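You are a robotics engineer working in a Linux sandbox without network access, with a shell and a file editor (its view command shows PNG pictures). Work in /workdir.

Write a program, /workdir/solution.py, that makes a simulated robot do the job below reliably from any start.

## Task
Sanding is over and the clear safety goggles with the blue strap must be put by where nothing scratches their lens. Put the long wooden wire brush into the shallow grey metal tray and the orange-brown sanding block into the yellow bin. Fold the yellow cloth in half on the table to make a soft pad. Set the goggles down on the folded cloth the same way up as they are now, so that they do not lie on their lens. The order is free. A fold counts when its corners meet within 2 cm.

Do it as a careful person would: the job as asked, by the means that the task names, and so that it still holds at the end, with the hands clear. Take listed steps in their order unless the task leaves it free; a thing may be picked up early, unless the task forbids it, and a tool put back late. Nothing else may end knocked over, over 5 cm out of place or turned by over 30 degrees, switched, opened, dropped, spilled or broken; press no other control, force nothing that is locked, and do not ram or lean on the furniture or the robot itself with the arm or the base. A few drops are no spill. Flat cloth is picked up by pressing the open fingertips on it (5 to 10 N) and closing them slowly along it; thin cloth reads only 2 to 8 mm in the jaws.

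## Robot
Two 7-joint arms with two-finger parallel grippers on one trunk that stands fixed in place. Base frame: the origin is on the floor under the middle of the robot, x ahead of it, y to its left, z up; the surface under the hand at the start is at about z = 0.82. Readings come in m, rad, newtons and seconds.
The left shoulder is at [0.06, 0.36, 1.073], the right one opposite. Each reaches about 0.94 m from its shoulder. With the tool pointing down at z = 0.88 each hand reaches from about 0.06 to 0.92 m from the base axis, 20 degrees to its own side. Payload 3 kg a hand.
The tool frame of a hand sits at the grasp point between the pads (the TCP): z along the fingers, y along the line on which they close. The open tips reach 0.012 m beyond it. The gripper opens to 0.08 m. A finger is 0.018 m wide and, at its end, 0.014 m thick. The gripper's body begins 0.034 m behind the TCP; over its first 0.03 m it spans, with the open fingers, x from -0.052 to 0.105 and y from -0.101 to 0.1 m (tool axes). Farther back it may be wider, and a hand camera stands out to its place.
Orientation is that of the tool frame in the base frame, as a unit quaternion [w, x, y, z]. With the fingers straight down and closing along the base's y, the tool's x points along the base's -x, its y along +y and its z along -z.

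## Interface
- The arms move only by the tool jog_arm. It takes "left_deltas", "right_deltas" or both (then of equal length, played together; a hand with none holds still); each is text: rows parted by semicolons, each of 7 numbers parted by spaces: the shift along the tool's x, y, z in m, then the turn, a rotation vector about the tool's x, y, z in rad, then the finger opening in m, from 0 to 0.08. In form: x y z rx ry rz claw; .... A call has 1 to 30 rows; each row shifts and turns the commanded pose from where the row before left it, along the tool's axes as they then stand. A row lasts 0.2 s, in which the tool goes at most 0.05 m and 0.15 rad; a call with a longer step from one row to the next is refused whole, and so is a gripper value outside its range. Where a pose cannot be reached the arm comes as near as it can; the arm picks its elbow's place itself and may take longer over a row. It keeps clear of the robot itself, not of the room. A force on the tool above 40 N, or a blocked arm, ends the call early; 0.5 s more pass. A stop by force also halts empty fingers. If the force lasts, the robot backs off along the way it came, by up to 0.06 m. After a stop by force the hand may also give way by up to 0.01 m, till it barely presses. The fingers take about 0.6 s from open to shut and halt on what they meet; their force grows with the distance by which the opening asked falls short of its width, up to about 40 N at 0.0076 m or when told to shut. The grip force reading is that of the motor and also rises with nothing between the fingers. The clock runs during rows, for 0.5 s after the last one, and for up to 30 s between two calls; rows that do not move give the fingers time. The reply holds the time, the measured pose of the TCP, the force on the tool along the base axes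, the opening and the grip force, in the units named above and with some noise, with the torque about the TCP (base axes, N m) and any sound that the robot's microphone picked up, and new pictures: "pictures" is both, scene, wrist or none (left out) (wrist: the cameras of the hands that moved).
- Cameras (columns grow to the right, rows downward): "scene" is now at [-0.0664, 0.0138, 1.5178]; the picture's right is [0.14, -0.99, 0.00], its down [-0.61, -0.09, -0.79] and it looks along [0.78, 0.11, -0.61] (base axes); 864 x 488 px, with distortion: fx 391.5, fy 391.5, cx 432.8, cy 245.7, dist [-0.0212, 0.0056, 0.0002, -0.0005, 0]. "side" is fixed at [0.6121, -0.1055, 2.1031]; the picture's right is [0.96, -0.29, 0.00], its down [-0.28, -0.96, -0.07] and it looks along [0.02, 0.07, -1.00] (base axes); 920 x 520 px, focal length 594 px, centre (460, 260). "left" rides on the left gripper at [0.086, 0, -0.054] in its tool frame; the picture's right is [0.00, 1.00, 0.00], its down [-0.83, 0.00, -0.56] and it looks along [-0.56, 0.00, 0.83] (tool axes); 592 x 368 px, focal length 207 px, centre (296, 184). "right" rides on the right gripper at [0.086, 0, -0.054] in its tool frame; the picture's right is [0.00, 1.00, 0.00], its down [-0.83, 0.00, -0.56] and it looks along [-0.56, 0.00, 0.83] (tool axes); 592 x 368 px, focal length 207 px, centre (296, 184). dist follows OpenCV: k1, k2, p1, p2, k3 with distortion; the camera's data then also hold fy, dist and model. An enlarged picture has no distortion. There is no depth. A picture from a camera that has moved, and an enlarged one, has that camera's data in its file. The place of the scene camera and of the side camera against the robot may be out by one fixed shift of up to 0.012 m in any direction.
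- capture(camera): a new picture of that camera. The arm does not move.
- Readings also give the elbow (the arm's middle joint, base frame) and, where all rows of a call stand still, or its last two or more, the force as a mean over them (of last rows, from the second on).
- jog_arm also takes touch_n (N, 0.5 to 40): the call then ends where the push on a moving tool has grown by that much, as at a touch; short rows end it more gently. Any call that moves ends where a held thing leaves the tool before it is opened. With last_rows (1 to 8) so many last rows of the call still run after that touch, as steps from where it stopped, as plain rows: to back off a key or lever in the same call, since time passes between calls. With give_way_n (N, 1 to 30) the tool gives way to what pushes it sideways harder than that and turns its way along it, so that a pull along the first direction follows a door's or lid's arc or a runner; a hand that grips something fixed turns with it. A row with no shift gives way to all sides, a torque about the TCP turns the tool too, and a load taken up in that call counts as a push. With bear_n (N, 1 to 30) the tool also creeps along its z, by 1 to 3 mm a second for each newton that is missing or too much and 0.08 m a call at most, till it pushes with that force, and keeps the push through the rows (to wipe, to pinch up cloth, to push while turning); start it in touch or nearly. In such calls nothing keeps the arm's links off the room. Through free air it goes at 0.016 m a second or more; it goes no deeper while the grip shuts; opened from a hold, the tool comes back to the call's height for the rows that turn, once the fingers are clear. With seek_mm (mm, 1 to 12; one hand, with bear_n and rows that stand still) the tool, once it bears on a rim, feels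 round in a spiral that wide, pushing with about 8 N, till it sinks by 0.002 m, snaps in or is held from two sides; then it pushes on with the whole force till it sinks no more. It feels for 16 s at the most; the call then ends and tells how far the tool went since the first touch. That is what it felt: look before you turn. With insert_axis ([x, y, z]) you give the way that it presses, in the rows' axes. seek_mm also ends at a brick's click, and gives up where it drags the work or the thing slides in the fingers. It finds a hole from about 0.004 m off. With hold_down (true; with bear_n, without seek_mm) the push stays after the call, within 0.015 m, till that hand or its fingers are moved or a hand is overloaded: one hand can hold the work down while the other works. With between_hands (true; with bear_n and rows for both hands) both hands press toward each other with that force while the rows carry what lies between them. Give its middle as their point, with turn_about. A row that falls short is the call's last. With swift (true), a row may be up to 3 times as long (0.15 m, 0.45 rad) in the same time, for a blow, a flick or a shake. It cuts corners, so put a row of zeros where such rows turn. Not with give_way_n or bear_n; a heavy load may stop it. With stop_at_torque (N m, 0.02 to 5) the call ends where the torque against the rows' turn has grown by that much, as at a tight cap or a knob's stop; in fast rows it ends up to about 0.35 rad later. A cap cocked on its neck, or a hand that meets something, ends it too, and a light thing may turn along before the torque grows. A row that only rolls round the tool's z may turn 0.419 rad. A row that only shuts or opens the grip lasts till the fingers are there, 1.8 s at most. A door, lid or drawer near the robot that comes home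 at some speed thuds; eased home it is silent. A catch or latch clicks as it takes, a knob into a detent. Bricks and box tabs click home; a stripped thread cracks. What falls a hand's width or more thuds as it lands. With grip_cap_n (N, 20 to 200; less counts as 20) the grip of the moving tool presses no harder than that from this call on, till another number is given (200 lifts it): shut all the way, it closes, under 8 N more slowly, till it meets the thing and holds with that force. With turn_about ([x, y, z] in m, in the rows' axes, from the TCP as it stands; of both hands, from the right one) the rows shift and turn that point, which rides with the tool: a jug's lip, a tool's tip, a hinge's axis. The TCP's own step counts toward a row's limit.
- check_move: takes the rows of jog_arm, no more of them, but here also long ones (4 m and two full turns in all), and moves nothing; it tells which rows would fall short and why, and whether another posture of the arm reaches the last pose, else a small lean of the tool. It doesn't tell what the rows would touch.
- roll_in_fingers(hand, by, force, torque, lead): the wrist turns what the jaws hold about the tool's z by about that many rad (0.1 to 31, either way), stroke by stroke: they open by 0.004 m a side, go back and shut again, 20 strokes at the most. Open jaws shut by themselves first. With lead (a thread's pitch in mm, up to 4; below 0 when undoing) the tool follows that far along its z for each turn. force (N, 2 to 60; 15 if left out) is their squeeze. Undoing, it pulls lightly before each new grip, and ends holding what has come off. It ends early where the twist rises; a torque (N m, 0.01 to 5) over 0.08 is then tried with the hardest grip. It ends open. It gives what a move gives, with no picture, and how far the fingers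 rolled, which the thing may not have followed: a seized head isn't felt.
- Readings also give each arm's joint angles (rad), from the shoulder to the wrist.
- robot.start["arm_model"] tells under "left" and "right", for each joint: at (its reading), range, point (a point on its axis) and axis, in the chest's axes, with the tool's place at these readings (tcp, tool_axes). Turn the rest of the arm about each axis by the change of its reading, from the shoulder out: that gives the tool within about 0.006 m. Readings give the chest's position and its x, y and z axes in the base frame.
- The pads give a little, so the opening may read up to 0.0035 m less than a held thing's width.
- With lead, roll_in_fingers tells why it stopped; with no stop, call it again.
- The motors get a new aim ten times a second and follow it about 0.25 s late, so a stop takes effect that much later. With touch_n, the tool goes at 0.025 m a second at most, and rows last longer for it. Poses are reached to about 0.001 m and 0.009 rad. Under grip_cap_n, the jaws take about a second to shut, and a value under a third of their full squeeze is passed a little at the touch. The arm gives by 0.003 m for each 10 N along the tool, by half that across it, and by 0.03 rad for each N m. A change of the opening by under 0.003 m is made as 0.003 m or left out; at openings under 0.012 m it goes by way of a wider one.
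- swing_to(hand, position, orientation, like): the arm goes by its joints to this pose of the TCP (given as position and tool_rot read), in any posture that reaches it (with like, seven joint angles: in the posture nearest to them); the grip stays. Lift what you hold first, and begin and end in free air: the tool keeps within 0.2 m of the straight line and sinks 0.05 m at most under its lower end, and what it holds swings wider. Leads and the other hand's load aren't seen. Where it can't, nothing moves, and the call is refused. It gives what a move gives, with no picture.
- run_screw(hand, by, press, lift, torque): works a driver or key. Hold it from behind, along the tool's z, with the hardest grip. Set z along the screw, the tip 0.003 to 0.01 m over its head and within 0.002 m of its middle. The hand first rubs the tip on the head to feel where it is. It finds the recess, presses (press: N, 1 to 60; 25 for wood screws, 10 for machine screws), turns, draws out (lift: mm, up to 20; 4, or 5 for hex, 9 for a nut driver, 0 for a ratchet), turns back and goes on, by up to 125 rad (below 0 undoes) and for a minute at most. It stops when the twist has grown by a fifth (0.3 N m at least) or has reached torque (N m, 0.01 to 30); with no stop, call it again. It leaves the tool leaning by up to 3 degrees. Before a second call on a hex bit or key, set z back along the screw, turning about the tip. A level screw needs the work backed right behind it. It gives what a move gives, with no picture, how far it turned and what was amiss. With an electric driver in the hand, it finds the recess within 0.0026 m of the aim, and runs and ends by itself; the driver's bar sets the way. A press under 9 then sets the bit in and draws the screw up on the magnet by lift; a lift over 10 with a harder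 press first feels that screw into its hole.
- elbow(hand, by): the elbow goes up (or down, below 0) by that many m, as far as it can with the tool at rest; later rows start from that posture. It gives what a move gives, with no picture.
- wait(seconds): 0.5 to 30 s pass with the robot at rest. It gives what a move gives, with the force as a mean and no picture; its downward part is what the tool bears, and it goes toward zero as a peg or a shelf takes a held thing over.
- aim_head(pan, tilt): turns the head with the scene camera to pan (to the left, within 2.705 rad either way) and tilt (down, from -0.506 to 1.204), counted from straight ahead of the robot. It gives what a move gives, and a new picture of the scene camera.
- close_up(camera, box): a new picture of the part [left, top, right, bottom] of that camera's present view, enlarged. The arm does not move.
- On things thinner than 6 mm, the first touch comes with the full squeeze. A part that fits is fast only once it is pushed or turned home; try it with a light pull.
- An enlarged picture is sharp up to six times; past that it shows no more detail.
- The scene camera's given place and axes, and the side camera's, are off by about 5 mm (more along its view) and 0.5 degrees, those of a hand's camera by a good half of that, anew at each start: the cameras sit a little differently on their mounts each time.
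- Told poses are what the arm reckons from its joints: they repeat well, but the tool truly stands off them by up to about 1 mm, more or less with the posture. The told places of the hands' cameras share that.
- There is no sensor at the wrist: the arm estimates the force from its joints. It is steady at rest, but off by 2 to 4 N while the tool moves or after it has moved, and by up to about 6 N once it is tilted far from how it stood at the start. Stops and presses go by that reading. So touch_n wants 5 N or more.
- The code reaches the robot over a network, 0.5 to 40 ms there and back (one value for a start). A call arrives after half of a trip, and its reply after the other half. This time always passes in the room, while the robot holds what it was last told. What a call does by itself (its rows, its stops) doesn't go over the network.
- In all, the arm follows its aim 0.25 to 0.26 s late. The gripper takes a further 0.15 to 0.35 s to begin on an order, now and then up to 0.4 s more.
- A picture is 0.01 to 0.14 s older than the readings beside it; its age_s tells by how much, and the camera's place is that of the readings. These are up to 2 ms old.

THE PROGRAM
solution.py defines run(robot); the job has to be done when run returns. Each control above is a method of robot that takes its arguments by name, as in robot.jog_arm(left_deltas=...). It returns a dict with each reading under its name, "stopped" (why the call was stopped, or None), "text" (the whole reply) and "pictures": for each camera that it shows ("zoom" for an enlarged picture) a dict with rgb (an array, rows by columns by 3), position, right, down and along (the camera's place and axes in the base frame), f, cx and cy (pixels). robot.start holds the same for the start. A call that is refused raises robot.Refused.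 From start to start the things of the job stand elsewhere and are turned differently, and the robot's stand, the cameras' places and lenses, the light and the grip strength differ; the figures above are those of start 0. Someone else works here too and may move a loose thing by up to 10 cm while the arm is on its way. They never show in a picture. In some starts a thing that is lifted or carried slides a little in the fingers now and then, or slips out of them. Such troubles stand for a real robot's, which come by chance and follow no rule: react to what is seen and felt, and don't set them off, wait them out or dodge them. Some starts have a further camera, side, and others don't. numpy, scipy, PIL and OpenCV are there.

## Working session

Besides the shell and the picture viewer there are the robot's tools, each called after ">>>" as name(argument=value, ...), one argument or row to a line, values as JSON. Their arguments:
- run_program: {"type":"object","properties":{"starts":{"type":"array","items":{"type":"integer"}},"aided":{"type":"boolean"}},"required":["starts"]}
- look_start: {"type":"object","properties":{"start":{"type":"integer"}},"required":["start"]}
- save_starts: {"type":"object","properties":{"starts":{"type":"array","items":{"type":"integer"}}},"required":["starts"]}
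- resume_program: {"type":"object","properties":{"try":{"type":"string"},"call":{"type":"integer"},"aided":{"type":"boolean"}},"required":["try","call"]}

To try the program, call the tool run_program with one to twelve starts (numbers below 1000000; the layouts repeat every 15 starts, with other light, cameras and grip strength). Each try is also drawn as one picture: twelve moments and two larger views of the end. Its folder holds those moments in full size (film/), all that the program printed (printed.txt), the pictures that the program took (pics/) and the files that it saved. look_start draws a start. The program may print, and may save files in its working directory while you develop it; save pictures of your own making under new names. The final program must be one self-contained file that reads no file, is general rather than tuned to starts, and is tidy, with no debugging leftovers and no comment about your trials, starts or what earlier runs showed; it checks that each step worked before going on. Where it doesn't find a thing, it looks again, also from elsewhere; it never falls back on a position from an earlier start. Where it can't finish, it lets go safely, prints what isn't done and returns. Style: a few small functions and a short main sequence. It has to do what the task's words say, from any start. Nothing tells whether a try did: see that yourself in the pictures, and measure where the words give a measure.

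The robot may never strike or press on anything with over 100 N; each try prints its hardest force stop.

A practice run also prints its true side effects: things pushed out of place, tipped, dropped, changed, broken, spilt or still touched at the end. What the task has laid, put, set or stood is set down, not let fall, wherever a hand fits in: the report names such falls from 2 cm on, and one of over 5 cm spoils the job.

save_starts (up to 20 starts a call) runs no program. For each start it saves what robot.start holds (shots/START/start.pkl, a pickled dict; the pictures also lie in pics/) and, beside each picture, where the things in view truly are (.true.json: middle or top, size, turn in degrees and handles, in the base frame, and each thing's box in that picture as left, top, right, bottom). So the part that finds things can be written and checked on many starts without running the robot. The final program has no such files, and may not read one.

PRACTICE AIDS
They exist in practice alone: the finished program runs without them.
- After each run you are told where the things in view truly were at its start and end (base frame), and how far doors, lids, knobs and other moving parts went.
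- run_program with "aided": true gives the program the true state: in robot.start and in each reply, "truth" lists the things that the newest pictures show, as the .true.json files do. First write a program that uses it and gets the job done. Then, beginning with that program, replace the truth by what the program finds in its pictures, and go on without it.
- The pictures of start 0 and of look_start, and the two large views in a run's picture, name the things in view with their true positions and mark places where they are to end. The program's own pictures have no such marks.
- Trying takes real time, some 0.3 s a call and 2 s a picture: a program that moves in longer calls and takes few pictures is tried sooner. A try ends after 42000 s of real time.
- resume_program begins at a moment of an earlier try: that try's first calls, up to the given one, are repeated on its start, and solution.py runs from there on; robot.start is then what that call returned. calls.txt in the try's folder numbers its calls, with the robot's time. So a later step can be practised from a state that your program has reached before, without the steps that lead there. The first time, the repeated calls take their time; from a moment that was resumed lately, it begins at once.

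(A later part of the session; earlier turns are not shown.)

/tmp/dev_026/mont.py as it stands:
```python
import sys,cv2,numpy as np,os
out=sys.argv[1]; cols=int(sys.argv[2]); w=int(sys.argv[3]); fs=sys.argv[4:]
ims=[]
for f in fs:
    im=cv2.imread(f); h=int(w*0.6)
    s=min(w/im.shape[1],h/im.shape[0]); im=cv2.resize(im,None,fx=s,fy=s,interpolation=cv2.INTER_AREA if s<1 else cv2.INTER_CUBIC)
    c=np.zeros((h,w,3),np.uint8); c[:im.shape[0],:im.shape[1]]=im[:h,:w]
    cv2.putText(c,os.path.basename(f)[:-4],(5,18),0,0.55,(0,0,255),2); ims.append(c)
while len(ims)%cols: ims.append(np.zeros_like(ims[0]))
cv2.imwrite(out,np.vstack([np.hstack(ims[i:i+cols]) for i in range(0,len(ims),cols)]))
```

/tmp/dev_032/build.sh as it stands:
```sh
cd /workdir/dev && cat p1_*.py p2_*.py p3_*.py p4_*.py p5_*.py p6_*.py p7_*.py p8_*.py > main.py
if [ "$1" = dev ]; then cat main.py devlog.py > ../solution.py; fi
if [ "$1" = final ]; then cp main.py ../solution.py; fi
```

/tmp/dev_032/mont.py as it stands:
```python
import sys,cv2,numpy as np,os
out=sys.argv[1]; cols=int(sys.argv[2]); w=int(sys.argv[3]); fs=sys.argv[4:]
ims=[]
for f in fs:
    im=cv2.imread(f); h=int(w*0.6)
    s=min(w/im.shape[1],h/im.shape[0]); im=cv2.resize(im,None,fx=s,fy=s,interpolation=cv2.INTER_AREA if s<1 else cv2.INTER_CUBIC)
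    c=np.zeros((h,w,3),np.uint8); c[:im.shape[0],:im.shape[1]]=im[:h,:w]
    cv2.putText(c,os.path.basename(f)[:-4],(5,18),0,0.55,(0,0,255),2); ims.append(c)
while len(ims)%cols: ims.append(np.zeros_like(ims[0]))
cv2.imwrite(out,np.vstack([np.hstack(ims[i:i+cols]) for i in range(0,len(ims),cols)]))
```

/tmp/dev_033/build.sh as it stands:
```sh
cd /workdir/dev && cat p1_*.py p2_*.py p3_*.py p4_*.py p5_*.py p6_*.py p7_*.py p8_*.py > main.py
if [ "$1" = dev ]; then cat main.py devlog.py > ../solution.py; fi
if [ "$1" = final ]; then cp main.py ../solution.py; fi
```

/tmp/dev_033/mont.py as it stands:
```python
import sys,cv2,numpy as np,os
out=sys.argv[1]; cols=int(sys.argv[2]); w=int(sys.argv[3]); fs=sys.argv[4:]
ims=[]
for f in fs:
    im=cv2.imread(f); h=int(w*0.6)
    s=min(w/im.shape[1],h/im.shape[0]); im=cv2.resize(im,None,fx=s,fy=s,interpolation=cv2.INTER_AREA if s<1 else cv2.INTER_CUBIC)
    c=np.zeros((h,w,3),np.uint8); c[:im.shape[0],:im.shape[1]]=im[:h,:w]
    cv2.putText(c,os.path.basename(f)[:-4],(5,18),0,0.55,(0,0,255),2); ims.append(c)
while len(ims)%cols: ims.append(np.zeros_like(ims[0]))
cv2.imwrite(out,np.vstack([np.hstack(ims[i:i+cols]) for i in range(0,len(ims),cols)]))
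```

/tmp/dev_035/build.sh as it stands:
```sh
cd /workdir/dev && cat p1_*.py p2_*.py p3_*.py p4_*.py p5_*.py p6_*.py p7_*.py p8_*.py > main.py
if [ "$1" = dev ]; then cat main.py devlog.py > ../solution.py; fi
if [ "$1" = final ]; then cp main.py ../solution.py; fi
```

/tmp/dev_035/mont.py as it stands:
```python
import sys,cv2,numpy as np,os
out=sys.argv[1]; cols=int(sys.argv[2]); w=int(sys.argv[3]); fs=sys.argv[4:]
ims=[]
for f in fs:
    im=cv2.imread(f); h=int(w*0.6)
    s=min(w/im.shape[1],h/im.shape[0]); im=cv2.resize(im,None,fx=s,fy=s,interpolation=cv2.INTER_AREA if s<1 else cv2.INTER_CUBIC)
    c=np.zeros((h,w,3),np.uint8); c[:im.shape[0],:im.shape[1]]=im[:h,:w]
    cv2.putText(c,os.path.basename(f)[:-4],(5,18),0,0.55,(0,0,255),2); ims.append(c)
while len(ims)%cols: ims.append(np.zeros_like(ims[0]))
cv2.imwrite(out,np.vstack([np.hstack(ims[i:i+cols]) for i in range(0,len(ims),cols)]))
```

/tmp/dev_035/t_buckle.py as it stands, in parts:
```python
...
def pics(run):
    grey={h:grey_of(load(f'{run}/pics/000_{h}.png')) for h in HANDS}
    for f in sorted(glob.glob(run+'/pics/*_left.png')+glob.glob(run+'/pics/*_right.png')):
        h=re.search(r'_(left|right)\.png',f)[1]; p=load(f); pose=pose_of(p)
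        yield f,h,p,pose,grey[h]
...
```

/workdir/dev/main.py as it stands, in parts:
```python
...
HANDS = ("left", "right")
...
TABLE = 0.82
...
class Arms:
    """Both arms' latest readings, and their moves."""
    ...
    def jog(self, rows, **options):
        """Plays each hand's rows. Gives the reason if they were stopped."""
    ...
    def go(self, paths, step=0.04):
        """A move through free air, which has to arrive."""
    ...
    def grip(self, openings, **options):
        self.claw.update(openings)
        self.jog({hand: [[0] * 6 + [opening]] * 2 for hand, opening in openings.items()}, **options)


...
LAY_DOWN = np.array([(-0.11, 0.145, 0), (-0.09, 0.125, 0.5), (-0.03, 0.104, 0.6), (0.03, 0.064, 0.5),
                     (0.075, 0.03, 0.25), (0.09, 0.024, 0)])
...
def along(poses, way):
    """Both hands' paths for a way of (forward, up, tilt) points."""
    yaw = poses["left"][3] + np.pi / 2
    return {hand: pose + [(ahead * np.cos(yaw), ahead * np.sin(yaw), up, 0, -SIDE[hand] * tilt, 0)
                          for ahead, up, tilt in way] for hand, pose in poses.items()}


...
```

```bash
cd /workdir; cat > /tmp/lp.py <<'EOF'
import sys; sys.path.insert(0,'/workdir/dev')
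from t_buckle import *
for run in sys.argv[1:]:
    print(run)
    for f,h,p,pose,g in pics(run):
        print('  ',f.split('/')[-1],np.round(pose[:3]*1000),np.degrees(pose[3:]).round())
EOF
python3 /tmp/lp.py runs/035_start241 | tail -32; python3 /tmp/lp.py runs/035_start246 | tail -26; sed -n 62,100p runs/035_start241/calls.txt | tr '\n' ';'
```

```text
   065_right.png [559. 199. 974.] [-0. -0. -0.]
   073_right.png [ 668. -303.  903.] [66. -0. -1.]
   074_left.png [ 439.  559. 1200.] [-34.   0.  -0.]
   082_right.png [ 668. -302.  981.] [66. -0. -0.]
   084_left.png [ 439.  239. 1220.] [  0.   0. -10.]
   085_right.png [ 459. -269. 1219.] [ -0.   0. -10.]
   088_left.png [600. 140. 976.] [-92.  -0.  -1.]
   089_right.png [593. -69. 976.] [89. -0. -0.]
   095_left.png [606. 132. 834.] [-92.   0.  -0.]
   096_right.png [602. -73. 835.] [89.  0. -0.]
   104_left.png [ 440.  240. 1220.] [  0.  -0. -10.]
   105_right.png [ 460. -270. 1220.] [ -0.   0. -10.]
   107_left.png [587. 148. 976.] [-91.  -0.  -0.]
   108_right.png [585. -62. 977.] [89.  0.  0.]
   114_left.png [610. 144. 834.] [-91.   0.  -0.]
   115_right.png [607. -59. 835.] [89. -0.  0.]
   120_left.png [699. 145. 845.] [-91.   0.   0.]
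   121_right.png [696. -62. 847.] [89. -0. -0.]
   125_left.png [699. 143. 845.] [-91.   0.  -0.]
   126_right.png [697. -63. 847.] [89. -0. -0.]
   131_left.png [699. 145. 846.] [-91.   0.  -0.]
   132_right.png [696. -62. 845.] [89. -0. -0.]
   135_left.png [697. 143. 981.] [-91.   0.  -0.]
   136_right.png [696. -63. 982.] [89.  0. -0.]
   140_left.png [ 632.  319. 1018.] [-26.   0.  -0.]
   147_left.png [681. -13. 913.] [-4. -0. -0.]
   148_right.png [ 440. -620. 1200.] [34.  0. -0.]
   154_left.png [ 683.  -13. 1019.] [-4.  0. -0.]
   159_left.png [ 440.  241. 1218.] [ -0.  -0. -10.]
   160_right.png [ 460. -270. 1220.] [ -0.  -0. -11.]
   161_left.png [ 440.  241. 1218.] [ -0.  -0. -10.]
   162_right.png [ 460. -270. 1220.] [ -0.  -0. -11.]
   135_right.png [649. -87. 973.] [126.   0.  -0.]
   142_right.png [ 597. -302.  903.] [66. -0.  0.]
   143_left.png [ 440.  560. 1199.] [-34.  -0.  -0.]
   150_right.png [ 598. -302.  979.] [66.  0. -1.]
   152_left.png [ 441.  239. 1220.] [  0.  -0. -10.]
   153_right.png [ 460. -269. 1220.] [ -0.  -0. -10.]
   155_left.png [601.  72. 977.] [-117.    0.    0.]
   156_right.png [ 507. -116.  977.] [64. -0.  0.]
   162_left.png [604.  58. 834.] [-118.    0.   -1.]
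   163_right.png [ 522. -100.  834.] [63. -0. -0.]
   167_left.png [658.  33. 846.] [-117.   -0.    0.]
   168_right.png [ 574. -128.  846.] [62.  0. -1.]
   173_left.png [657.  31. 846.] [-117.    0.   -0.]
   174_right.png [ 573. -128.  846.] [62.  0. -0.]
   178_left.png [656.  30. 846.] [-118.   -0.   -0.]
   179_right.png [ 573. -127.  845.] [63.  0. -0.]
   183_left.png [656.  31. 980.] [-117.    0.   -0.]
   184_right.png [ 574. -128.  981.] [63. -0. -0.]
   187_left.png [ 525.  308. 1017.] [17.  0. -0.]
   194_left.png [573. -98. 913.] [-20.  -0.  -0.]
   195_right.png [ 440. -620. 1200.] [34. -0. -0.]
   201_left.png [ 574.  -99. 1021.] [-20.   0.  -0.]
   204_left.png [ 440.  238. 1221.] [ -0.   0. -10.]
   205_right.png [ 459. -270. 1221.] [ -0.   0. -10.]
   206_left.png [ 440.  238. 1221.] [ -0.   0. -10.]
   207_right.png [ 459. -270. 1221.] [ -0.   0. -10.]
62 163.3 s capture;63 167.8 s jog_arm;64 167.8 s capture;65 167.8 s capture;66 175.6 s jog_arm;67 175.6 s capture;68 175.6 s capture;69 177.0 s jog_arm;70 180.9 s jog_arm;71 182.4 s jog_arm;72 185.1 s jog_arm;73 185.2 s capture;74 185.2 s capture;75 186.3 s jog_arm;76 188.1 s jog_arm;77 190.0 s jog_arm;78 191.7 s jog_arm;79 193.6 s jog_arm;80 197.1 s jog_arm;81 197.1 s capture;82 197.2 s capture;83 205.1 s jog_arm;84 205.1 s capture;85 205.1 s capture;86 206.5 s jog_arm;87 210.2 s jog_arm;88 211.7 s jog_arm;89 214.4 s jog_arm;90 214.4 s capture;91 214.5 s capture;92 218.6 s jog_arm;93 219.6 s jog_arm;94 225.1 s jog_arm;95 225.1 s capture;96 225.1 s capture;97 229.7 s jog_arm;98 230.6 s jog_arm;99 236.1 s jog_arm;100 236.1 s capture;
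```

View /workdir/runs/035_start241/film.png

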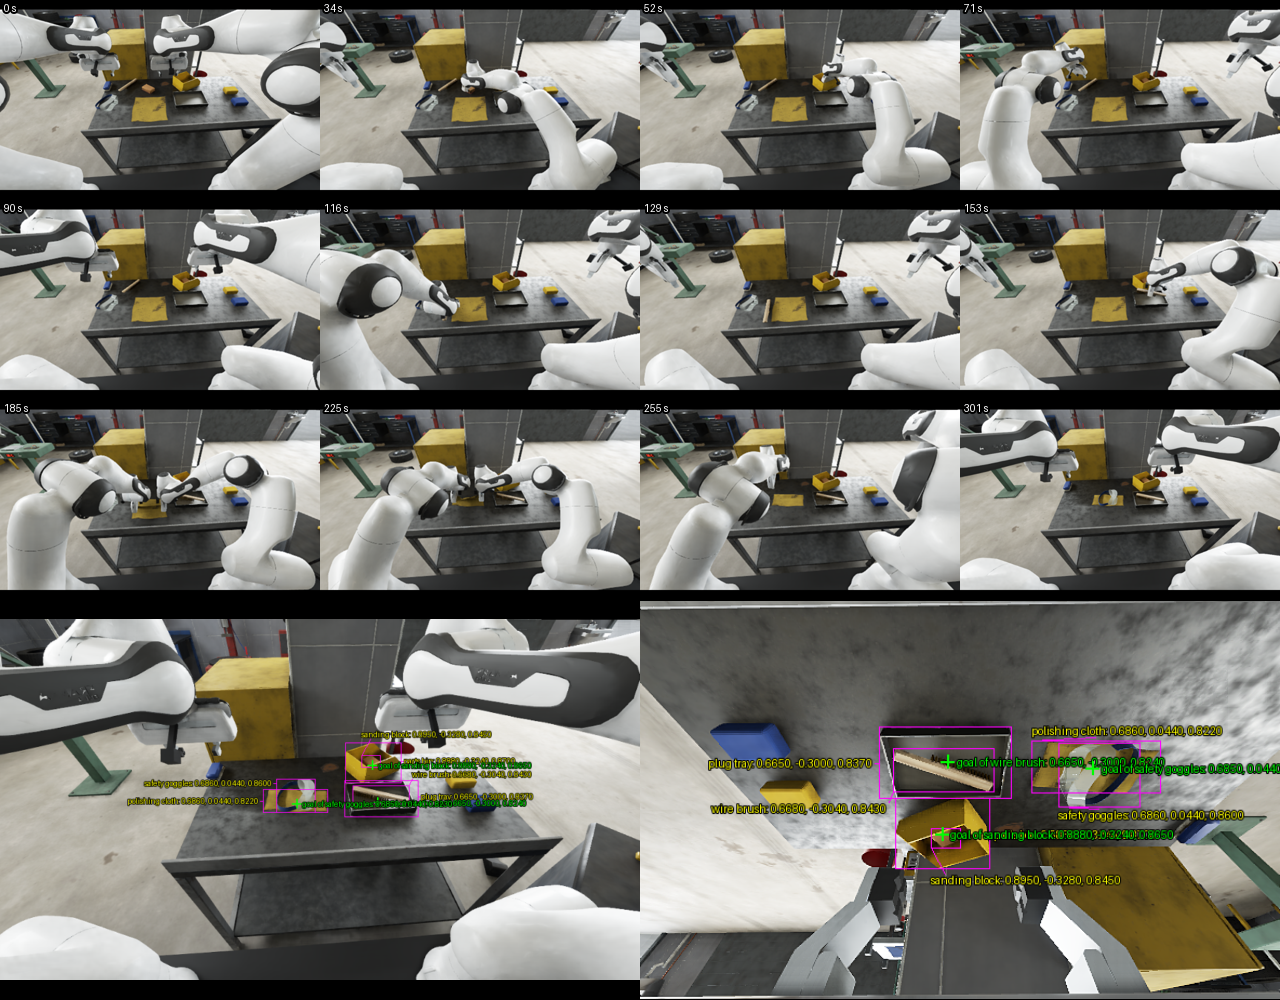

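```bash
cd /workdir; P=runs/035_start241/pics; python3 dev/mont.py /tmp/m241.png 4 440 $P/088_left.png $P/089_right.png $P/095_left.png $P/096_right.png $P/104_left.png $P/105_right.png $P/107_left.png $P/108_right.png $P/114_left.png $P/115_right.png $P/120_left.png $P/121_right.png $P/131_left.png $P/132_right.png $P/135_left.png $P/136_right.png; P=runs/035_start246/pics; python3 dev/mont.py /tmp/m246.png 4 440 $P/002_left.png $P/152_left.png $P/155_left.png $P/156_right.png $P/162_left.png $P/163_right.png $P/167_left.png $P/168_right.png $P/178_left.png $P/179_right.png $P/183_left.png $P/184_right.png; python3 dev/t_buckle.py runs/035_*
```

```text
035_start238 091_l p 103/-103=-0 | 092_r p 108/-102=6 | 097_l l 1/-107=4 | 098_r l -9/-107=-6
035_start239 085_l p 106/-112=-6 | 086_r p 106/-98=8 | 091_l l -6/-116=-13 | 092_r l -8/-103=-2
035_start241 095_l p 101/-103=-1 | 096_r p 104/-102=1 | 114_l p 62/-63=-2 | 115_r p 85/-85=1 | 120_l l 0/-58=52 | 121_r l -1/-84=25 | 125_l l -0/-58=51 | 126_r l -1/-84=25 | 131_l l -0/-57=53 | 132_r l -0/-81=29
035_start242 060_l p 105/-105=1 | 061_r p 107/-99=7 | 066_l l -6/-117=-14 | 067_r l -7/-101=3
035_start243 089_l p 99/-104=-5 | 090_r p 111/-101=10 | 095_l l -1/-107=2 | 096_r l -7/-105=-1
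035_start244 074_l p 103/-107=-4 | 075_r p 105/-104=1 | 080_l l 4/-107=7 | 081_r l -9/-111=-10
035_start245 080_l p 101/-105=-5 | 081_r p 113/-104=9 | 086_l l -1/-107=1 | 087_r l -5/-107=-1
035_start246 
035_start247 059_l p 109/-112=-4 | 060_r p 100/-99=2 | 066_l l 1/-116=-5 | 067_r l -8/-102=0
035_start248 061_l p 98/-103=-4 | 062_r p 99/-94=4 | 067_l l 6/-105=11 | 069_r l -8/-100=3 | 074_l l 6/-106=10 | 075_r l -8/-100=2 | 080_l l 3/-105=8 | 081_r l -9/-101=0
035_start249 063_l p 97/-100=-3 | 064_r p 104/-98=6 | 069_l l 10/-98=22 | 070_r l -6/-104=-0 | 075_l l 6/-102=14 | 076_r l -6/-103=2 | 081_l l 3/-100=12 | 082_r l -6/-104=-0
035_start252 058_l p 110/-109=1 | 059_r p 105/-100=5 | 065_l l 8/-114=4 | 066_r l -6/-102=2
```

View /tmp/m241.png

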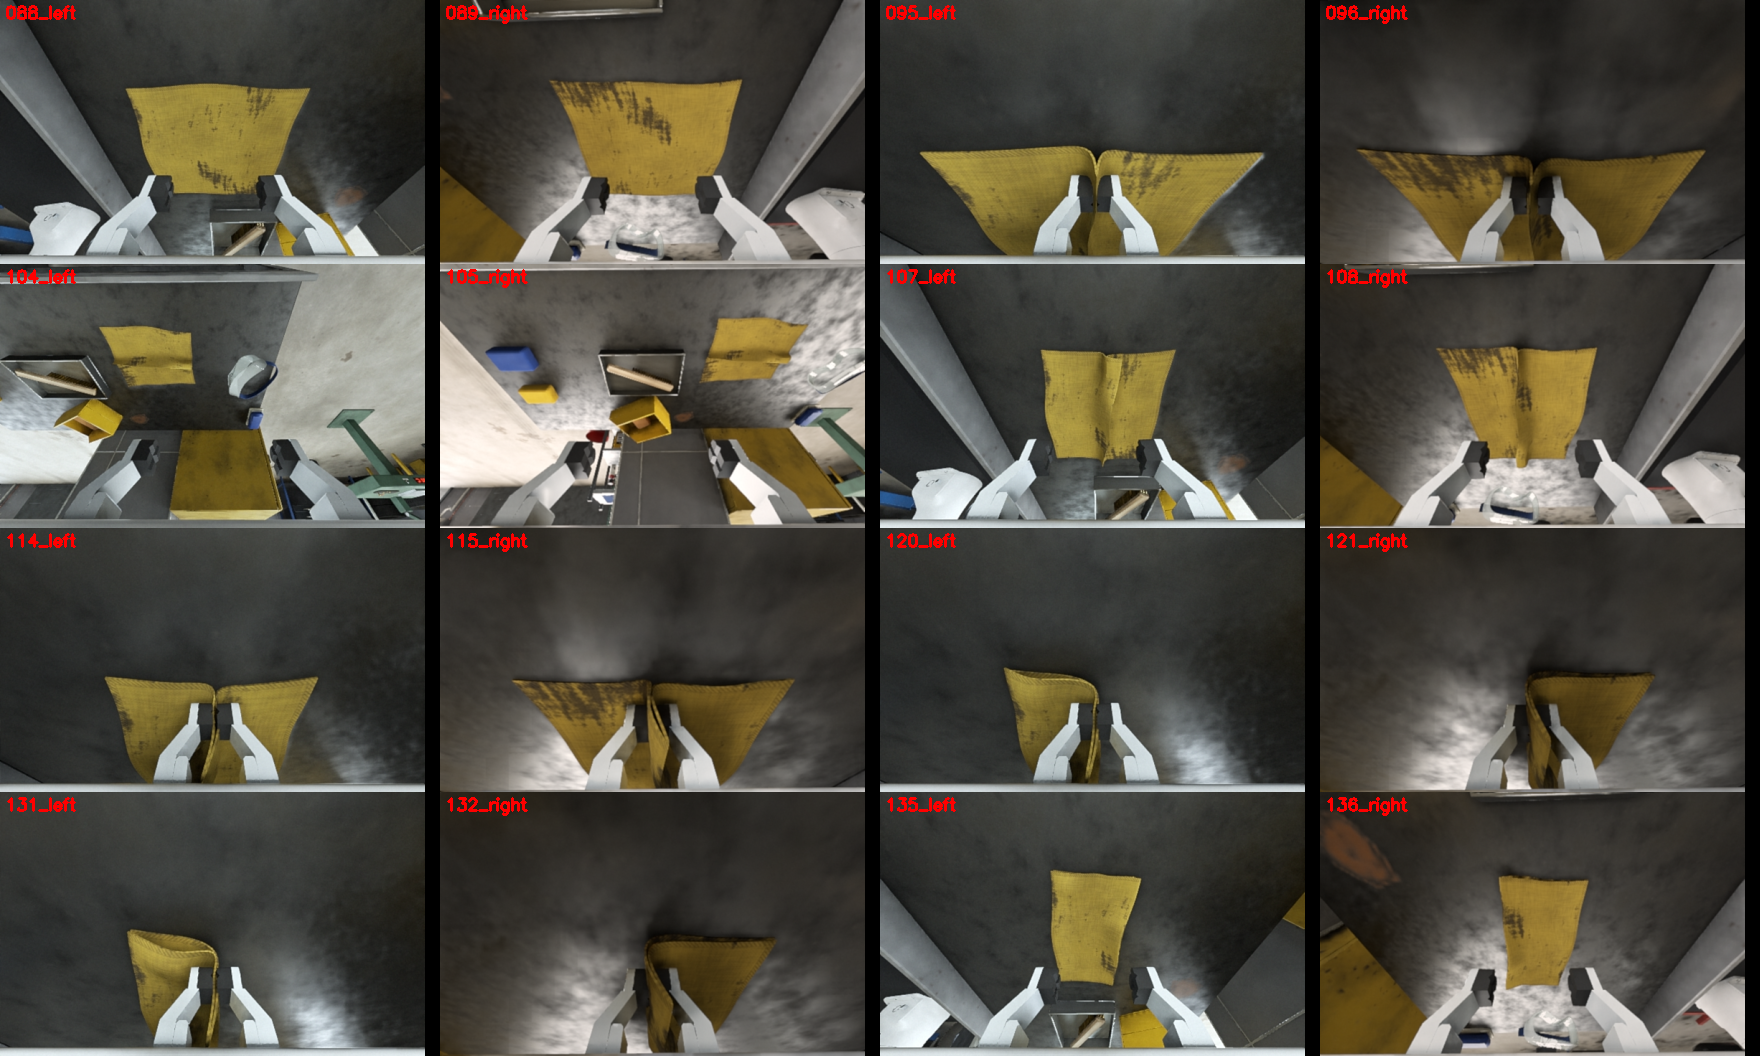

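View /tmp/m246.png

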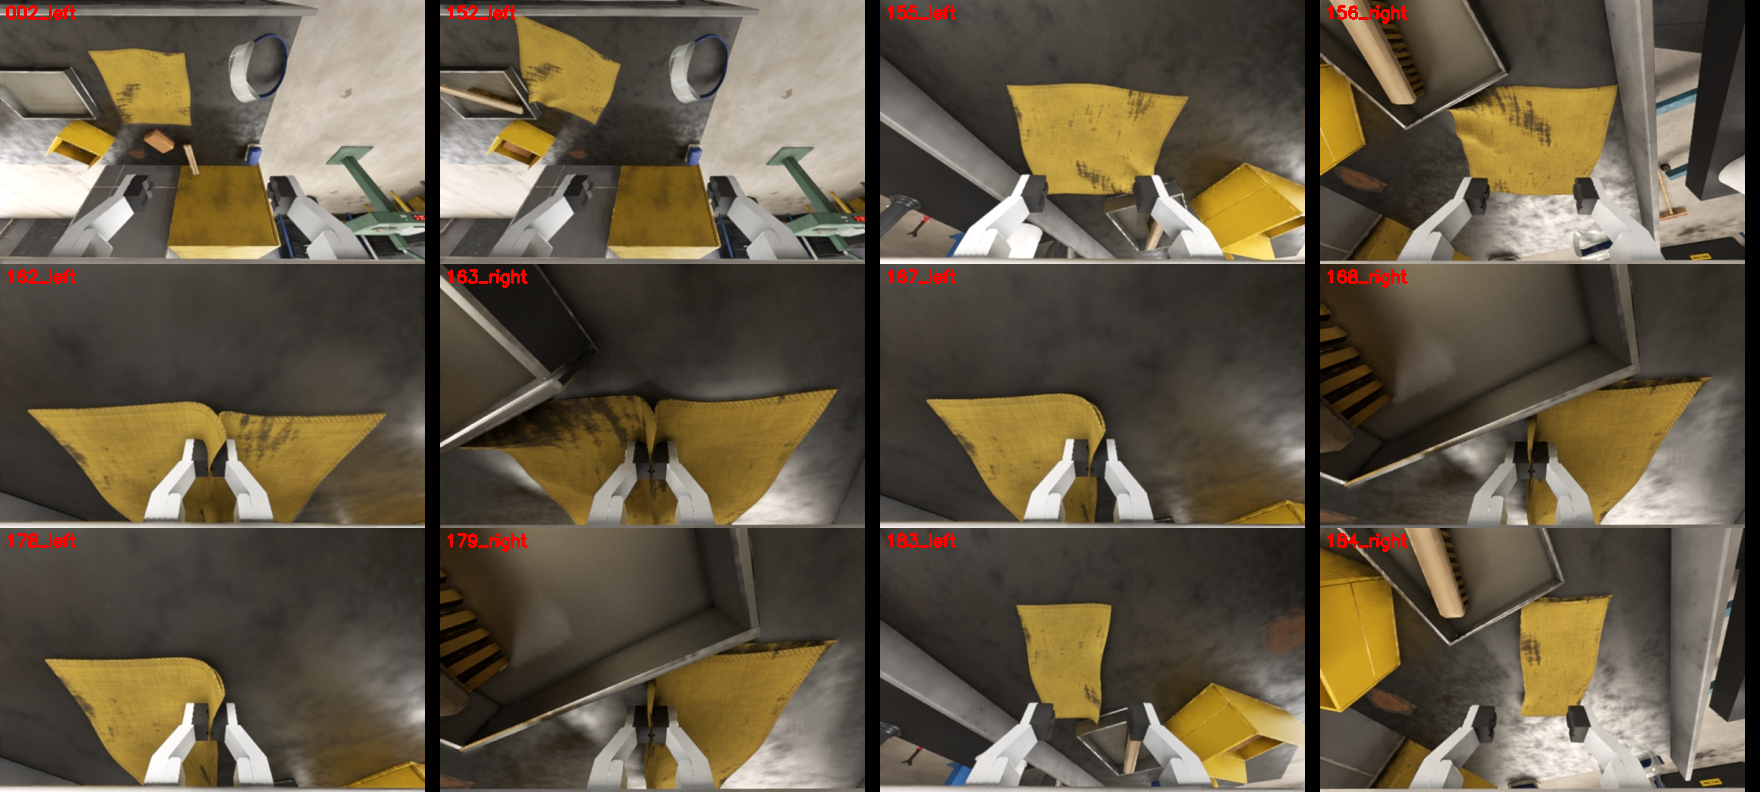

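```bash
cd /workdir; python3 /tmp/lp.py runs/035_start246 | head -42 | tr '\n' ';' | sed 's/  */ /g'; P=runs/035_start246/pics; python3 - <<'EOF'
import sys,subprocess; sys.path.insert(0,'/workdir/dev')
from t_buckle import *
fs=[f for f,h,p,pose,g in pics('runs/035_start246') if h=='left' and pose[2]>1.1 and abs(pose[1]-0.25)<0.05 and '000_' not in f][:8]
subprocess.run(['python3','dev/mont.py','/tmp/m246b.png','4','440']+fs)
EOF
```

```text
runs/035_start246; 000_left.png [ 520. 248. 1187.] [-0. 0. -0.]; 000_right.png [ 623. -121. 1236.] [ 0. 0. -0.]; 002_left.png [ 441. 240. 1221.] [ 0. -0. -10.]; 003_right.png [ 460. -270. 1220.] [ -0. -0. -10.]; 007_right.png [794. 3. 973.] [ 33. 0. -12.]; 021_left.png [ 440. 240. 1221.] [ -0. 0. -10.]; 022_right.png [ 460. -270. 1220.] [ 0. -0. -10.]; 026_right.png [712. -52. 974.] [31. -0. -0.]; 034_right.png [ 816. -347. 985.] [41. -0. -0.]; 042_right.png [ 816. -350. 979.] [40. 0. -0.]; 046_left.png [878. 138. 976.] [ 5. -8. -15.]; 060_left.png [ 440. 240. 1218.] [ -0. -0. -10.]; 061_right.png [ 459. -271. 1221.] [ -0. 0. -10.]; 065_left.png [840. 138. 975.] [ 22. 0. -15.]; 078_left.png [ 699. 269. 1150.] [-0. 0. -0.]; 079_right.png [ 720. -280. 1150.] [-0. -0. -0.]; 083_left.png [838. 137. 974.] [ 11. 0. -15.]; 095_left.png [ 440. 239. 1219.] [ -0. -0. -10.]; 096_right.png [ 459. -270. 1220.] [ 0. -0. -10.]; 101_right.png [753. 80. 975.] [180. -8. 11.]; 114_left.png [ 700. 268. 1149.] [-0. 0. -0.]; 115_right.png [ 720. -280. 1149.] [-0. -0. -0.]; 119_right.png [658. -75. 977.] [128. -0. -1.]; 130_left.png [ 440. 241. 1220.] [ 0. 0. -10.]; 131_right.png [ 459. -269. 1221.] [ -0. 0. -10.]; 135_right.png [649. -87. 973.] [126. 0. -0.]; 142_right.png [ 597. -302. 903.] [66. -0. 0.]; 143_left.png [ 440. 560. 1199.] [-34. -0. -0.];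 150_right.png [ 598. -302. 979.] [66. 0. -1.]; 152_left.png [ 441. 239. 1220.] [ 0. -0. -10.]; 153_right.png [ 460. -269. 1220.] [ -0. -0. -10.]; 155_left.png [601. 72. 977.] [-117. 0. 0.]; 156_right.png [ 507. -116. 977.] [64. -0. 0.]; 162_left.png [604. 58. 834.] [-118. 0. -1.]; 163_right.png [ 522. -100. 834.] [63. -0. -0.]; 167_left.png [658. 33. 846.] [-117. -0. 0.]; 168_right.png [ 574. -128. 846.] [62. 0. -1.]; 173_left.png [657. 31. 846.] [-117. 0. -0.]; 174_right.png [ 573. -128. 846.] [62. 0. -0.]; 178_left.png [656. 30. 846.] [-118. -0. -0.]; 179_right.png [ 573. -127. 845.] [63. 0. -0.];
```

View /tmp/m246b.png

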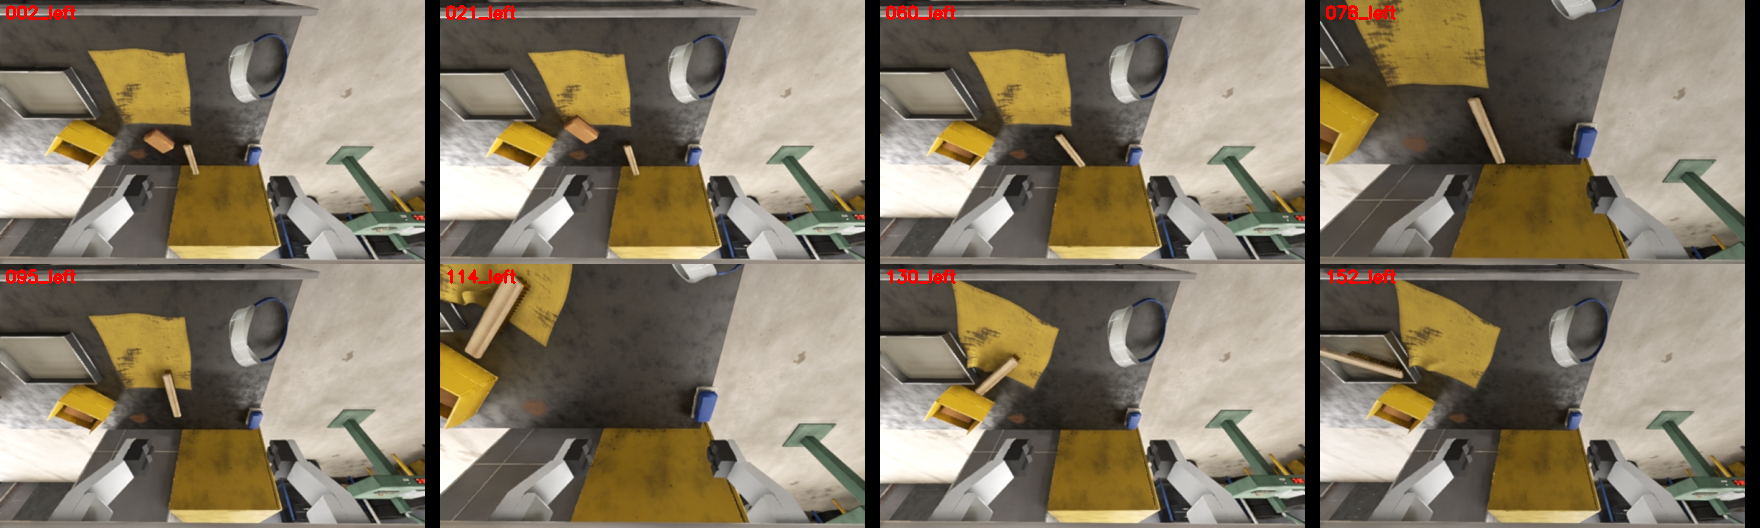

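```bash
cd /workdir; sh dev/build.sh; cat dev/main.py > solution.py; cat >> solution.py <<'EOF'


def run(robot):
    arms = Arms(robot); arms.claw = dict.fromkeys(HANDS, 0)
    def show(tag):
        s = arms.state
        print(tag, [(s[h + "_grip_width"], s[h + "_gripper_force"], round(s[h + "_position"][2], 4)) for h in HANDS], s["stopped"])
    show("pinched")
    poses = {h: arms.pose(h) * [1, 1, 0, 1, 0, 0] + [0, 0, TABLE + 0.001, 0, 0, 0] for h in HANDS}
    try:
        arms.go(along(poses, [LAY_DOWN[0] * [0, 1, 0], LAY_DOWN[0]]), 0.015)
    except Trouble as t:
        print(t)
    show("lifted")
    for h in HANDS: robot.capture(camera=h)
    arms.state = robot.wait(seconds=1); show("waited")
EOF
```

```text
(no output)
```

>>> resume_program(
  try="035_start241",
  call=74,
)

```text
start 241: the program ran to its end; ended at 191 s after 4 calls; force stops 0; side effects: polish cloth is still touched; picture: runs/036_start241/film.png
truly, at the start (base frame, m): wire brush middle [0.892, 0.23, 0.839], turned -37.0 degrees; silver plug tray top [0.665, -0.3, 0.824], turned 90.0 degrees; sanding block middle [0.83, 0.042, 0.837], turned 47.0 degrees; parts bin middle [0.888, -0.324, 0.87], turned 28.0 degrees; polishing cloth middle [0.599, 0.031, 0.821], its own corners [[0.732, -0.105, 0.821], [0.736, 0.155, 0.821], [0.473, 0.162, 0.821], [0.469, -0.098, 0.821]], 100% lying open; body repair table top top [0.71, -0.2, 0.82], turned 90.0 degrees; safety goggles middle [0.661, 0.373, 0.857], turned -26.0 degrees; plug tray middle [0.665, -0.3, 0.837], turned 90.0 degrees
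truly, at the end (base frame, m): wire brush middle [0.668, -0.304, 0.843], turned 66.0 degrees; silver plug tray top [0.665, -0.3, 0.824], turned 90.0 degrees; sanding block middle [0.895, -0.328, 0.845], turned 27.0 degrees; parts bin middle [0.888, -0.324, 0.87], turned 28.0 degrees; polishing cloth middle [0.493, 0.035, 0.899], its own corners [[0.484, -0.097, 0.836], [0.502, 0.162, 0.842], [0.497, 0.162, 0.841], [0.483, -0.094, 0.84]], 11% lying open; body repair table top top [0.71, -0.2, 0.82], turned 90.0 degrees; safety goggles middle [0.661, 0.373, 0.857], turned -26.0 degrees; plug tray middle [0.665, -0.3, 0.837], turned 90.0 degrees
truly, parts that move: diagnostic station print button slides from 0 (shut) to 5 (open) mm: -0 at the start, -0 to -0 on the way, -0 at the end
pinched [(0.0027, 29.3, 0.8336), (0.0068, 4.1, 0.8342)] None
lifted [(0.0027, 28.9, 0.9629), (0.0027, 28.4, 0.9617)] None
waited [(0.0027, 29.0, 0.963), (0.0027, 29.1, 0.9615)] None
```

```bash
cd /workdir; cat > solution.py <<'EOF'
def run(robot):
    s = robot.start
    def show(tag):
        print(tag, [(s[h + "_grip_width"], s[h + "_gripper_force"], round(s[h + "_position"][2], 4)) for h in ("left", "right")], s["stopped"])
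    show("after lift call")
    print(s["text"][:700])
    for h in ("left", "right"): robot.capture(camera=h)
    s = robot.wait(seconds=1); show("waited")
EOF
```

```text
(no output)
```

>>> resume_program(
  try="035_start241",
  call=75,
)

```text
start 241: the program ran to its end; ended at 188 s after 3 calls; force stops 0; side effects: polish cloth is still touched; picture: runs/037_start241/film.png
truly, at the start (base frame, m): wire brush middle [0.892, 0.23, 0.839], turned -37.0 degrees; silver plug tray top [0.665, -0.3, 0.824], turned 90.0 degrees; sanding block middle [0.83, 0.042, 0.837], turned 47.0 degrees; parts bin middle [0.888, -0.324, 0.87], turned 28.0 degrees; polishing cloth middle [0.599, 0.031, 0.821], its own corners [[0.732, -0.105, 0.821], [0.736, 0.155, 0.821], [0.473, 0.162, 0.821], [0.469, -0.098, 0.821]], 100% lying open; body repair table top top [0.71, -0.2, 0.82], turned 90.0 degrees; safety goggles middle [0.661, 0.373, 0.857], turned -26.0 degrees; plug tray middle [0.665, -0.3, 0.837], turned 90.0 degrees
truly, at the end (base frame, m): wire brush middle [0.668, -0.304, 0.843], turned 66.0 degrees; silver plug tray top [0.665, -0.3, 0.824], turned 90.0 degrees; sanding block middle [0.895, -0.328, 0.845], turned 27.0 degrees; parts bin middle [0.888, -0.324, 0.87], turned 28.0 degrees; polishing cloth middle [0.602, 0.04, 0.829], its own corners [[0.716, -0.09, 0.821], [0.696, 0.17, 0.821], [0.515, 0.174, 0.821], [0.494, -0.086, 0.821]], 83% lying open; body repair table top top [0.71, -0.2, 0.82], turned 90.0 degrees; safety goggles middle [0.661, 0.373, 0.857], turned -26.0 degrees; plug tray middle [0.665, -0.3, 0.837], turned 90.0 degrees; wheel weight middle [0.866, -0.381, 0.827], turned 16.0 degrees; felt pad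 middle [0.9, 0.43, 0.84], turned -180.0 degrees
after lift call [(0.0027, 29.5, 0.8705), (0.0, 20.4, 0.8708)] stopped in row 3 (right hand): the held thing left the tool; the commanded pose is now the measured one
t: 186.3
left_position: [0.6055, 0.1337, 0.8705]
left_tool_rot: [-0.002, 0.716, 0.698, -0.001]
left_ft_force: [0.7, 0.4, 0.5]
left_torque: [-0.15, 0.02, 0.07]
left_grip_width: 0.0027
left_gripper_force: 29.5
left_joint angles: [0.915, 0.476, -0.531, 2.056, 0.365, 0.705, -1.447]
left_elbow: [0.22, 0.2211, 1.3209]
right_position: [0.6017, -0.0751, 0.8708]
right_tool_rot: [-0.001, -0.699, 0.715, 0.003]
right_ft_force: [2.7, 1.0, -1.5]
right_torque: [-0.21, 0.36, -0.05]
right_grip_width: 0.0
right_gripper_force: 20.4
right_joint angles: [-0.298, 0.661, 0.836, 1.948, -0.656, 0.831, -0.648]
right_elbow: [0.3051, -0.3709, 1.2882]
left joints allow a turn about the tool's z of: [3.142, -3.84]
right 
waited [(0.0027, 29.2, 0.8707), (0.0, 19.8, 0.8708)] None
```

```bash
cd /workdir; cat dev/main.py > solution.py; cat >> solution.py <<'EOF'


def run(robot):
    arms = Arms(robot); arms.claw = dict.fromkeys(HANDS, 0)
    def show(tag):
        s = arms.state
        print(tag, s["t"], [(s[h + "_grip_width"], s[h + "_gripper_force"], round(s[h + "_position"][2], 4), s[h + "_ft_force"][2]) for h in HANDS], s["stopped"])
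    show("pinched")
    arms.grip(dict.fromkeys(HANDS, 0)); show("shut again")
    arms.grip(dict.fromkeys(HANDS, 0)); show("shut again")
    poses = {h: arms.pose(h) * [1, 1, 0, 1, 0, 0] + [0, 0, TABLE + 0.001, 0, 0, 0] for h in HANDS}
    arms.go(along(poses, [LAY_DOWN[0] * [0, 1, 0], LAY_DOWN[0]]), 0.015)
    show("lifted")
EOF
```

```text
(no output)
```

>>> resume_program(
  try="035_start241",
  call=74,
)

```text
start 241: the program crashed; ended at 188 s after 3 calls; force stops 0; side effects: polish cloth is still touched; picture: runs/038_start241/film.png
truly, at the start (base frame, m): wire brush middle [0.892, 0.23, 0.839], turned -37.0 degrees; silver plug tray top [0.665, -0.3, 0.824], turned 90.0 degrees; sanding block middle [0.83, 0.042, 0.837], turned 47.0 degrees; parts bin middle [0.888, -0.324, 0.87], turned 28.0 degrees; polishing cloth middle [0.599, 0.031, 0.821], its own corners [[0.732, -0.105, 0.821], [0.736, 0.155, 0.821], [0.473, 0.162, 0.821], [0.469, -0.098, 0.821]], 100% lying open; body repair table top top [0.71, -0.2, 0.82], turned 90.0 degrees; safety goggles middle [0.661, 0.373, 0.857], turned -26.0 degrees; plug tray middle [0.665, -0.3, 0.837], turned 90.0 degrees
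truly, at the end (base frame, m): wire brush middle [0.668, -0.304, 0.843], turned 66.0 degrees; silver plug tray top [0.665, -0.3, 0.824], turned 90.0 degrees; sanding block middle [0.895, -0.328, 0.845], turned 27.0 degrees; parts bin middle [0.888, -0.324, 0.87], turned 28.0 degrees; polishing cloth middle [0.602, 0.039, 0.829], its own corners [[0.716, -0.091, 0.821], [0.697, 0.169, 0.821], [0.515, 0.173, 0.821], [0.493, -0.086, 0.821]], 83% lying open; body repair table top top [0.71, -0.2, 0.82], turned 90.0 degrees; safety goggles middle [0.661, 0.373, 0.857], turned -26.0 degrees; plug tray middle [0.665, -0.3, 0.837], turned 90.0 degrees; wheel weight middle [0.866, -0.381, 0.827], turned 16.0 degrees; felt pad middle [0.9, 0.43, 0.84], turned -180.0 degrees
pinched 185.2 [(0.0027, 29.5, 0.8337, 7.8), (0.0068, 4.0, 0.8342, 6.6)] None
shut again 186.1 [(0.0027, 28.9, 0.8337, 7.8), (0.0068, 4.4, 0.8342, 6.6)] None
shut again 187.1 [(0.0027, 29.3, 0.8337, 7.8), (0.0068, 4.6, 0.8342, 6.6)] None
Traceback (most recent call last):
  File "solution.py", line 1129, in run
    arms.go(along(poses, [LAY_DOWN[0] * [0, 1, 0], LAY_DOWN[0]]), 0.015)
    ~~~~~~~^^^^^^^^^^^^^^^^^^^^^^^^^^^^^^^^^^^^^^^^^^^^^^^^^^^^^^^^^^^^^
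  File "solution.py", line 404, in go
    stopped = self.move(paths, step)
  File "solution.py", line 399, in move
    return self.jog(rows, **options)
           ~~~~~~~~^^^^^^^^^^^^^^^^^
  File "solution.py", line 385, in jog
    raise Trouble("it slipped out of the jaws")
<run_path>.Trouble: it slipped out of the jaws
```

>>> resume_program(
  try="033_start237",
  call=59,
)

```text
start 237: the program ran to its end; ended at 148 s after 3 calls; force stops 0; side effects: polish cloth is still touched; picture: runs/039_start237/film.png
truly, at the start (base frame, m): wire brush middle [0.869, 0.199, 0.839], turned 98.0 degrees; silver plug tray top [0.5, -0.2, 0.824], turned 90.0 degrees; sanding block middle [0.774, 0.001, 0.837], turned -120.0 degrees; parts bin middle [0.731, -0.334, 0.87], turned -114.0 degrees; polishing cloth middle [0.499, 0.131, 0.821], its own corners [[0.632, -0.005, 0.821], [0.636, 0.255, 0.821], [0.373, 0.262, 0.821], [0.369, 0.002, 0.821]], 100% lying open; body repair table top top [0.61, -0.1, 0.82], turned 90.0 degrees; safety goggles middle [0.518, 0.402, 0.857], turned 141.0 degrees; plug tray middle [0.5, -0.2, 0.837], turned 90.0 degrees; wheel weight middle [0.67, -0.257, 0.827], turned -103.0 degrees; wheel weight middle [0.655, -0.307, 0.827], turned -101.0 degrees; wheel weight middle [0.712, -0.276, 0.827], turned -125.0 degrees
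truly, at the end (base frame, m): wire brush middle [0.5, -0.214, 0.838], turned 65.0 degrees; silver plug tray top [0.5, -0.2, 0.824], turned 90.0 degrees; sanding block middle [0.724, -0.329, 0.846], turned -111.0 degrees; parts bin middle [0.731, -0.334, 0.87], turned -114.0 degrees; polishing cloth middle [0.392, 0.131, 0.9], its own corners [[0.384, -0.003, 0.839], [0.392, 0.257, 0.84], [0.391, 0.258, 0.839], [0.383, 0.002, 0.845]], 13% lying open; body repair table top top [0.61, -0.1, 0.82], turned 90.0 degrees; safety goggles middle [0.518, 0.402, 0.857], turned 141.0 degrees; plug tray middle [0.5, -0.2, 0.837], turned 90.0 degrees; wheel weight middle [0.67, -0.257, 0.827], turned -103.0 degrees; wheel weight middle [0.655, -0.307, 0.827], turned -101.0 degrees
pinched 142.1 [(0.0071, 3.4, 0.8339, 10.2), (0.0058, 3.5, 0.834, 8.1)] None
shut again 143.0 [(0.0071, 3.8, 0.8339, 7.8), (0.0058, 3.2, 0.834, 7.5)] None
shut again 143.9 [(0.0071, 3.8, 0.8339, 8.6), (0.0058, 3.7, 0.834, 7.4)] None
lifted 148.0 [(0.0026, 21.3, 0.9626, 0.1), (0.0027, 21.0, 0.9623, -0.3)] None
```

```bash
cd /workdir; cat dev/main.py > solution.py; cat >> solution.py <<'EOF'


def run(robot):
    arms = Arms(robot); arms.claw = dict.fromkeys(HANDS, 0)
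    def show(tag):
        s = arms.state
        print(tag, s["t"], [(s[h + "_grip_width"], s[h + "_gripper_force"], round(s[h + "_position"][2], 4), s[h + "_ft_force"][2]) for h in HANDS], s["stopped"])
    show("pinched")
    poses = {h: arms.pose(h) * [1, 1, 0, 1, 0, 0] + [0, 0, TABLE + 0.001, 0, 0, 0] for h in HANDS}
    try:
        for i in range(6):
            arms.jog(dict.fromkeys(HANDS, [[0, 0, -0.001, 0, 0, 0, 0], [0] * 7])); show(f"up {i + 1}")
        arms.go(along(poses, [LAY_DOWN[0] * [0, 1, 0], LAY_DOWN[0]]), 0.015)
    except Trouble as t:
        print(t)
    show("lifted")
EOF
```

```text
(no output)
```

>>> resume_program(
  try="035_start241",
  call=74,
)

```text
start 241: the program ran to its end; ended at 195 s after 7 calls; force stops 0; side effects: polish cloth is still touched; picture: runs/040_start241/film.png
truly, at the start (base frame, m): wire brush middle [0.892, 0.23, 0.839], turned -37.0 degrees; silver plug tray top [0.665, -0.3, 0.824], turned 90.0 degrees; sanding block middle [0.83, 0.042, 0.837], turned 47.0 degrees; parts bin middle [0.888, -0.324, 0.87], turned 28.0 degrees; polishing cloth middle [0.599, 0.031, 0.821], its own corners [[0.732, -0.105, 0.821], [0.736, 0.155, 0.821], [0.473, 0.162, 0.821], [0.469, -0.098, 0.821]], 100% lying open; body repair table top top [0.71, -0.2, 0.82], turned 90.0 degrees; safety goggles middle [0.661, 0.373, 0.857], turned -26.0 degrees; plug tray middle [0.665, -0.3, 0.837], turned 90.0 degrees
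truly, at the end (base frame, m): wire brush middle [0.668, -0.304, 0.843], turned 66.0 degrees; silver plug tray top [0.665, -0.3, 0.824], turned 90.0 degrees; sanding block middle [0.895, -0.328, 0.845], turned 27.0 degrees; parts bin middle [0.888, -0.324, 0.87], turned 28.0 degrees; polishing cloth middle [0.495, 0.034, 0.905], its own corners [[0.512, -0.1, 0.847], [0.501, 0.159, 0.844], [0.499, 0.157, 0.842], [0.495, -0.096, 0.849]], 14% lying open; body repair table top top [0.71, -0.2, 0.82], turned 90.0 degrees; safety goggles middle [0.661, 0.373, 0.857], turned -26.0 degrees; plug tray middle [0.665, -0.3, 0.837], turned 90.0 degrees
pinched 185.2 [(0.0027, 29.5, 0.8337, 7.8), (0.0068, 4.0, 0.8342, 6.6)] None
up 1 186.1 [(0.0027, 29.3, 0.8337, 7.8), (0.0068, 3.3, 0.8342, 4.7)] None
up 2 187.6 [(0.0027, 29.8, 0.8338, 5.4), (0.0027, 29.5, 0.8343, 2.3)] None
up 3 188.5 [(0.0027, 29.0, 0.834, 3.6), (0.0027, 29.0, 0.8343, 1.2)] None
up 4 189.4 [(0.0027, 29.3, 0.8343, 1.0), (0.0027, 29.1, 0.8343, 1.5)] None
up 5 190.3 [(0.0027, 29.1, 0.8352, 0.3), (0.0027, 29.3, 0.8346, -0.4)] None
up 6 191.2 [(0.0027, 29.3, 0.8363, 0.1), (0.0027, 28.9, 0.8357, -0.9)] None
lifted 195.3 [(0.0027, 28.9, 0.9659, 1.3), (0.0027, 29.6, 0.9661, -1.9)] None
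```

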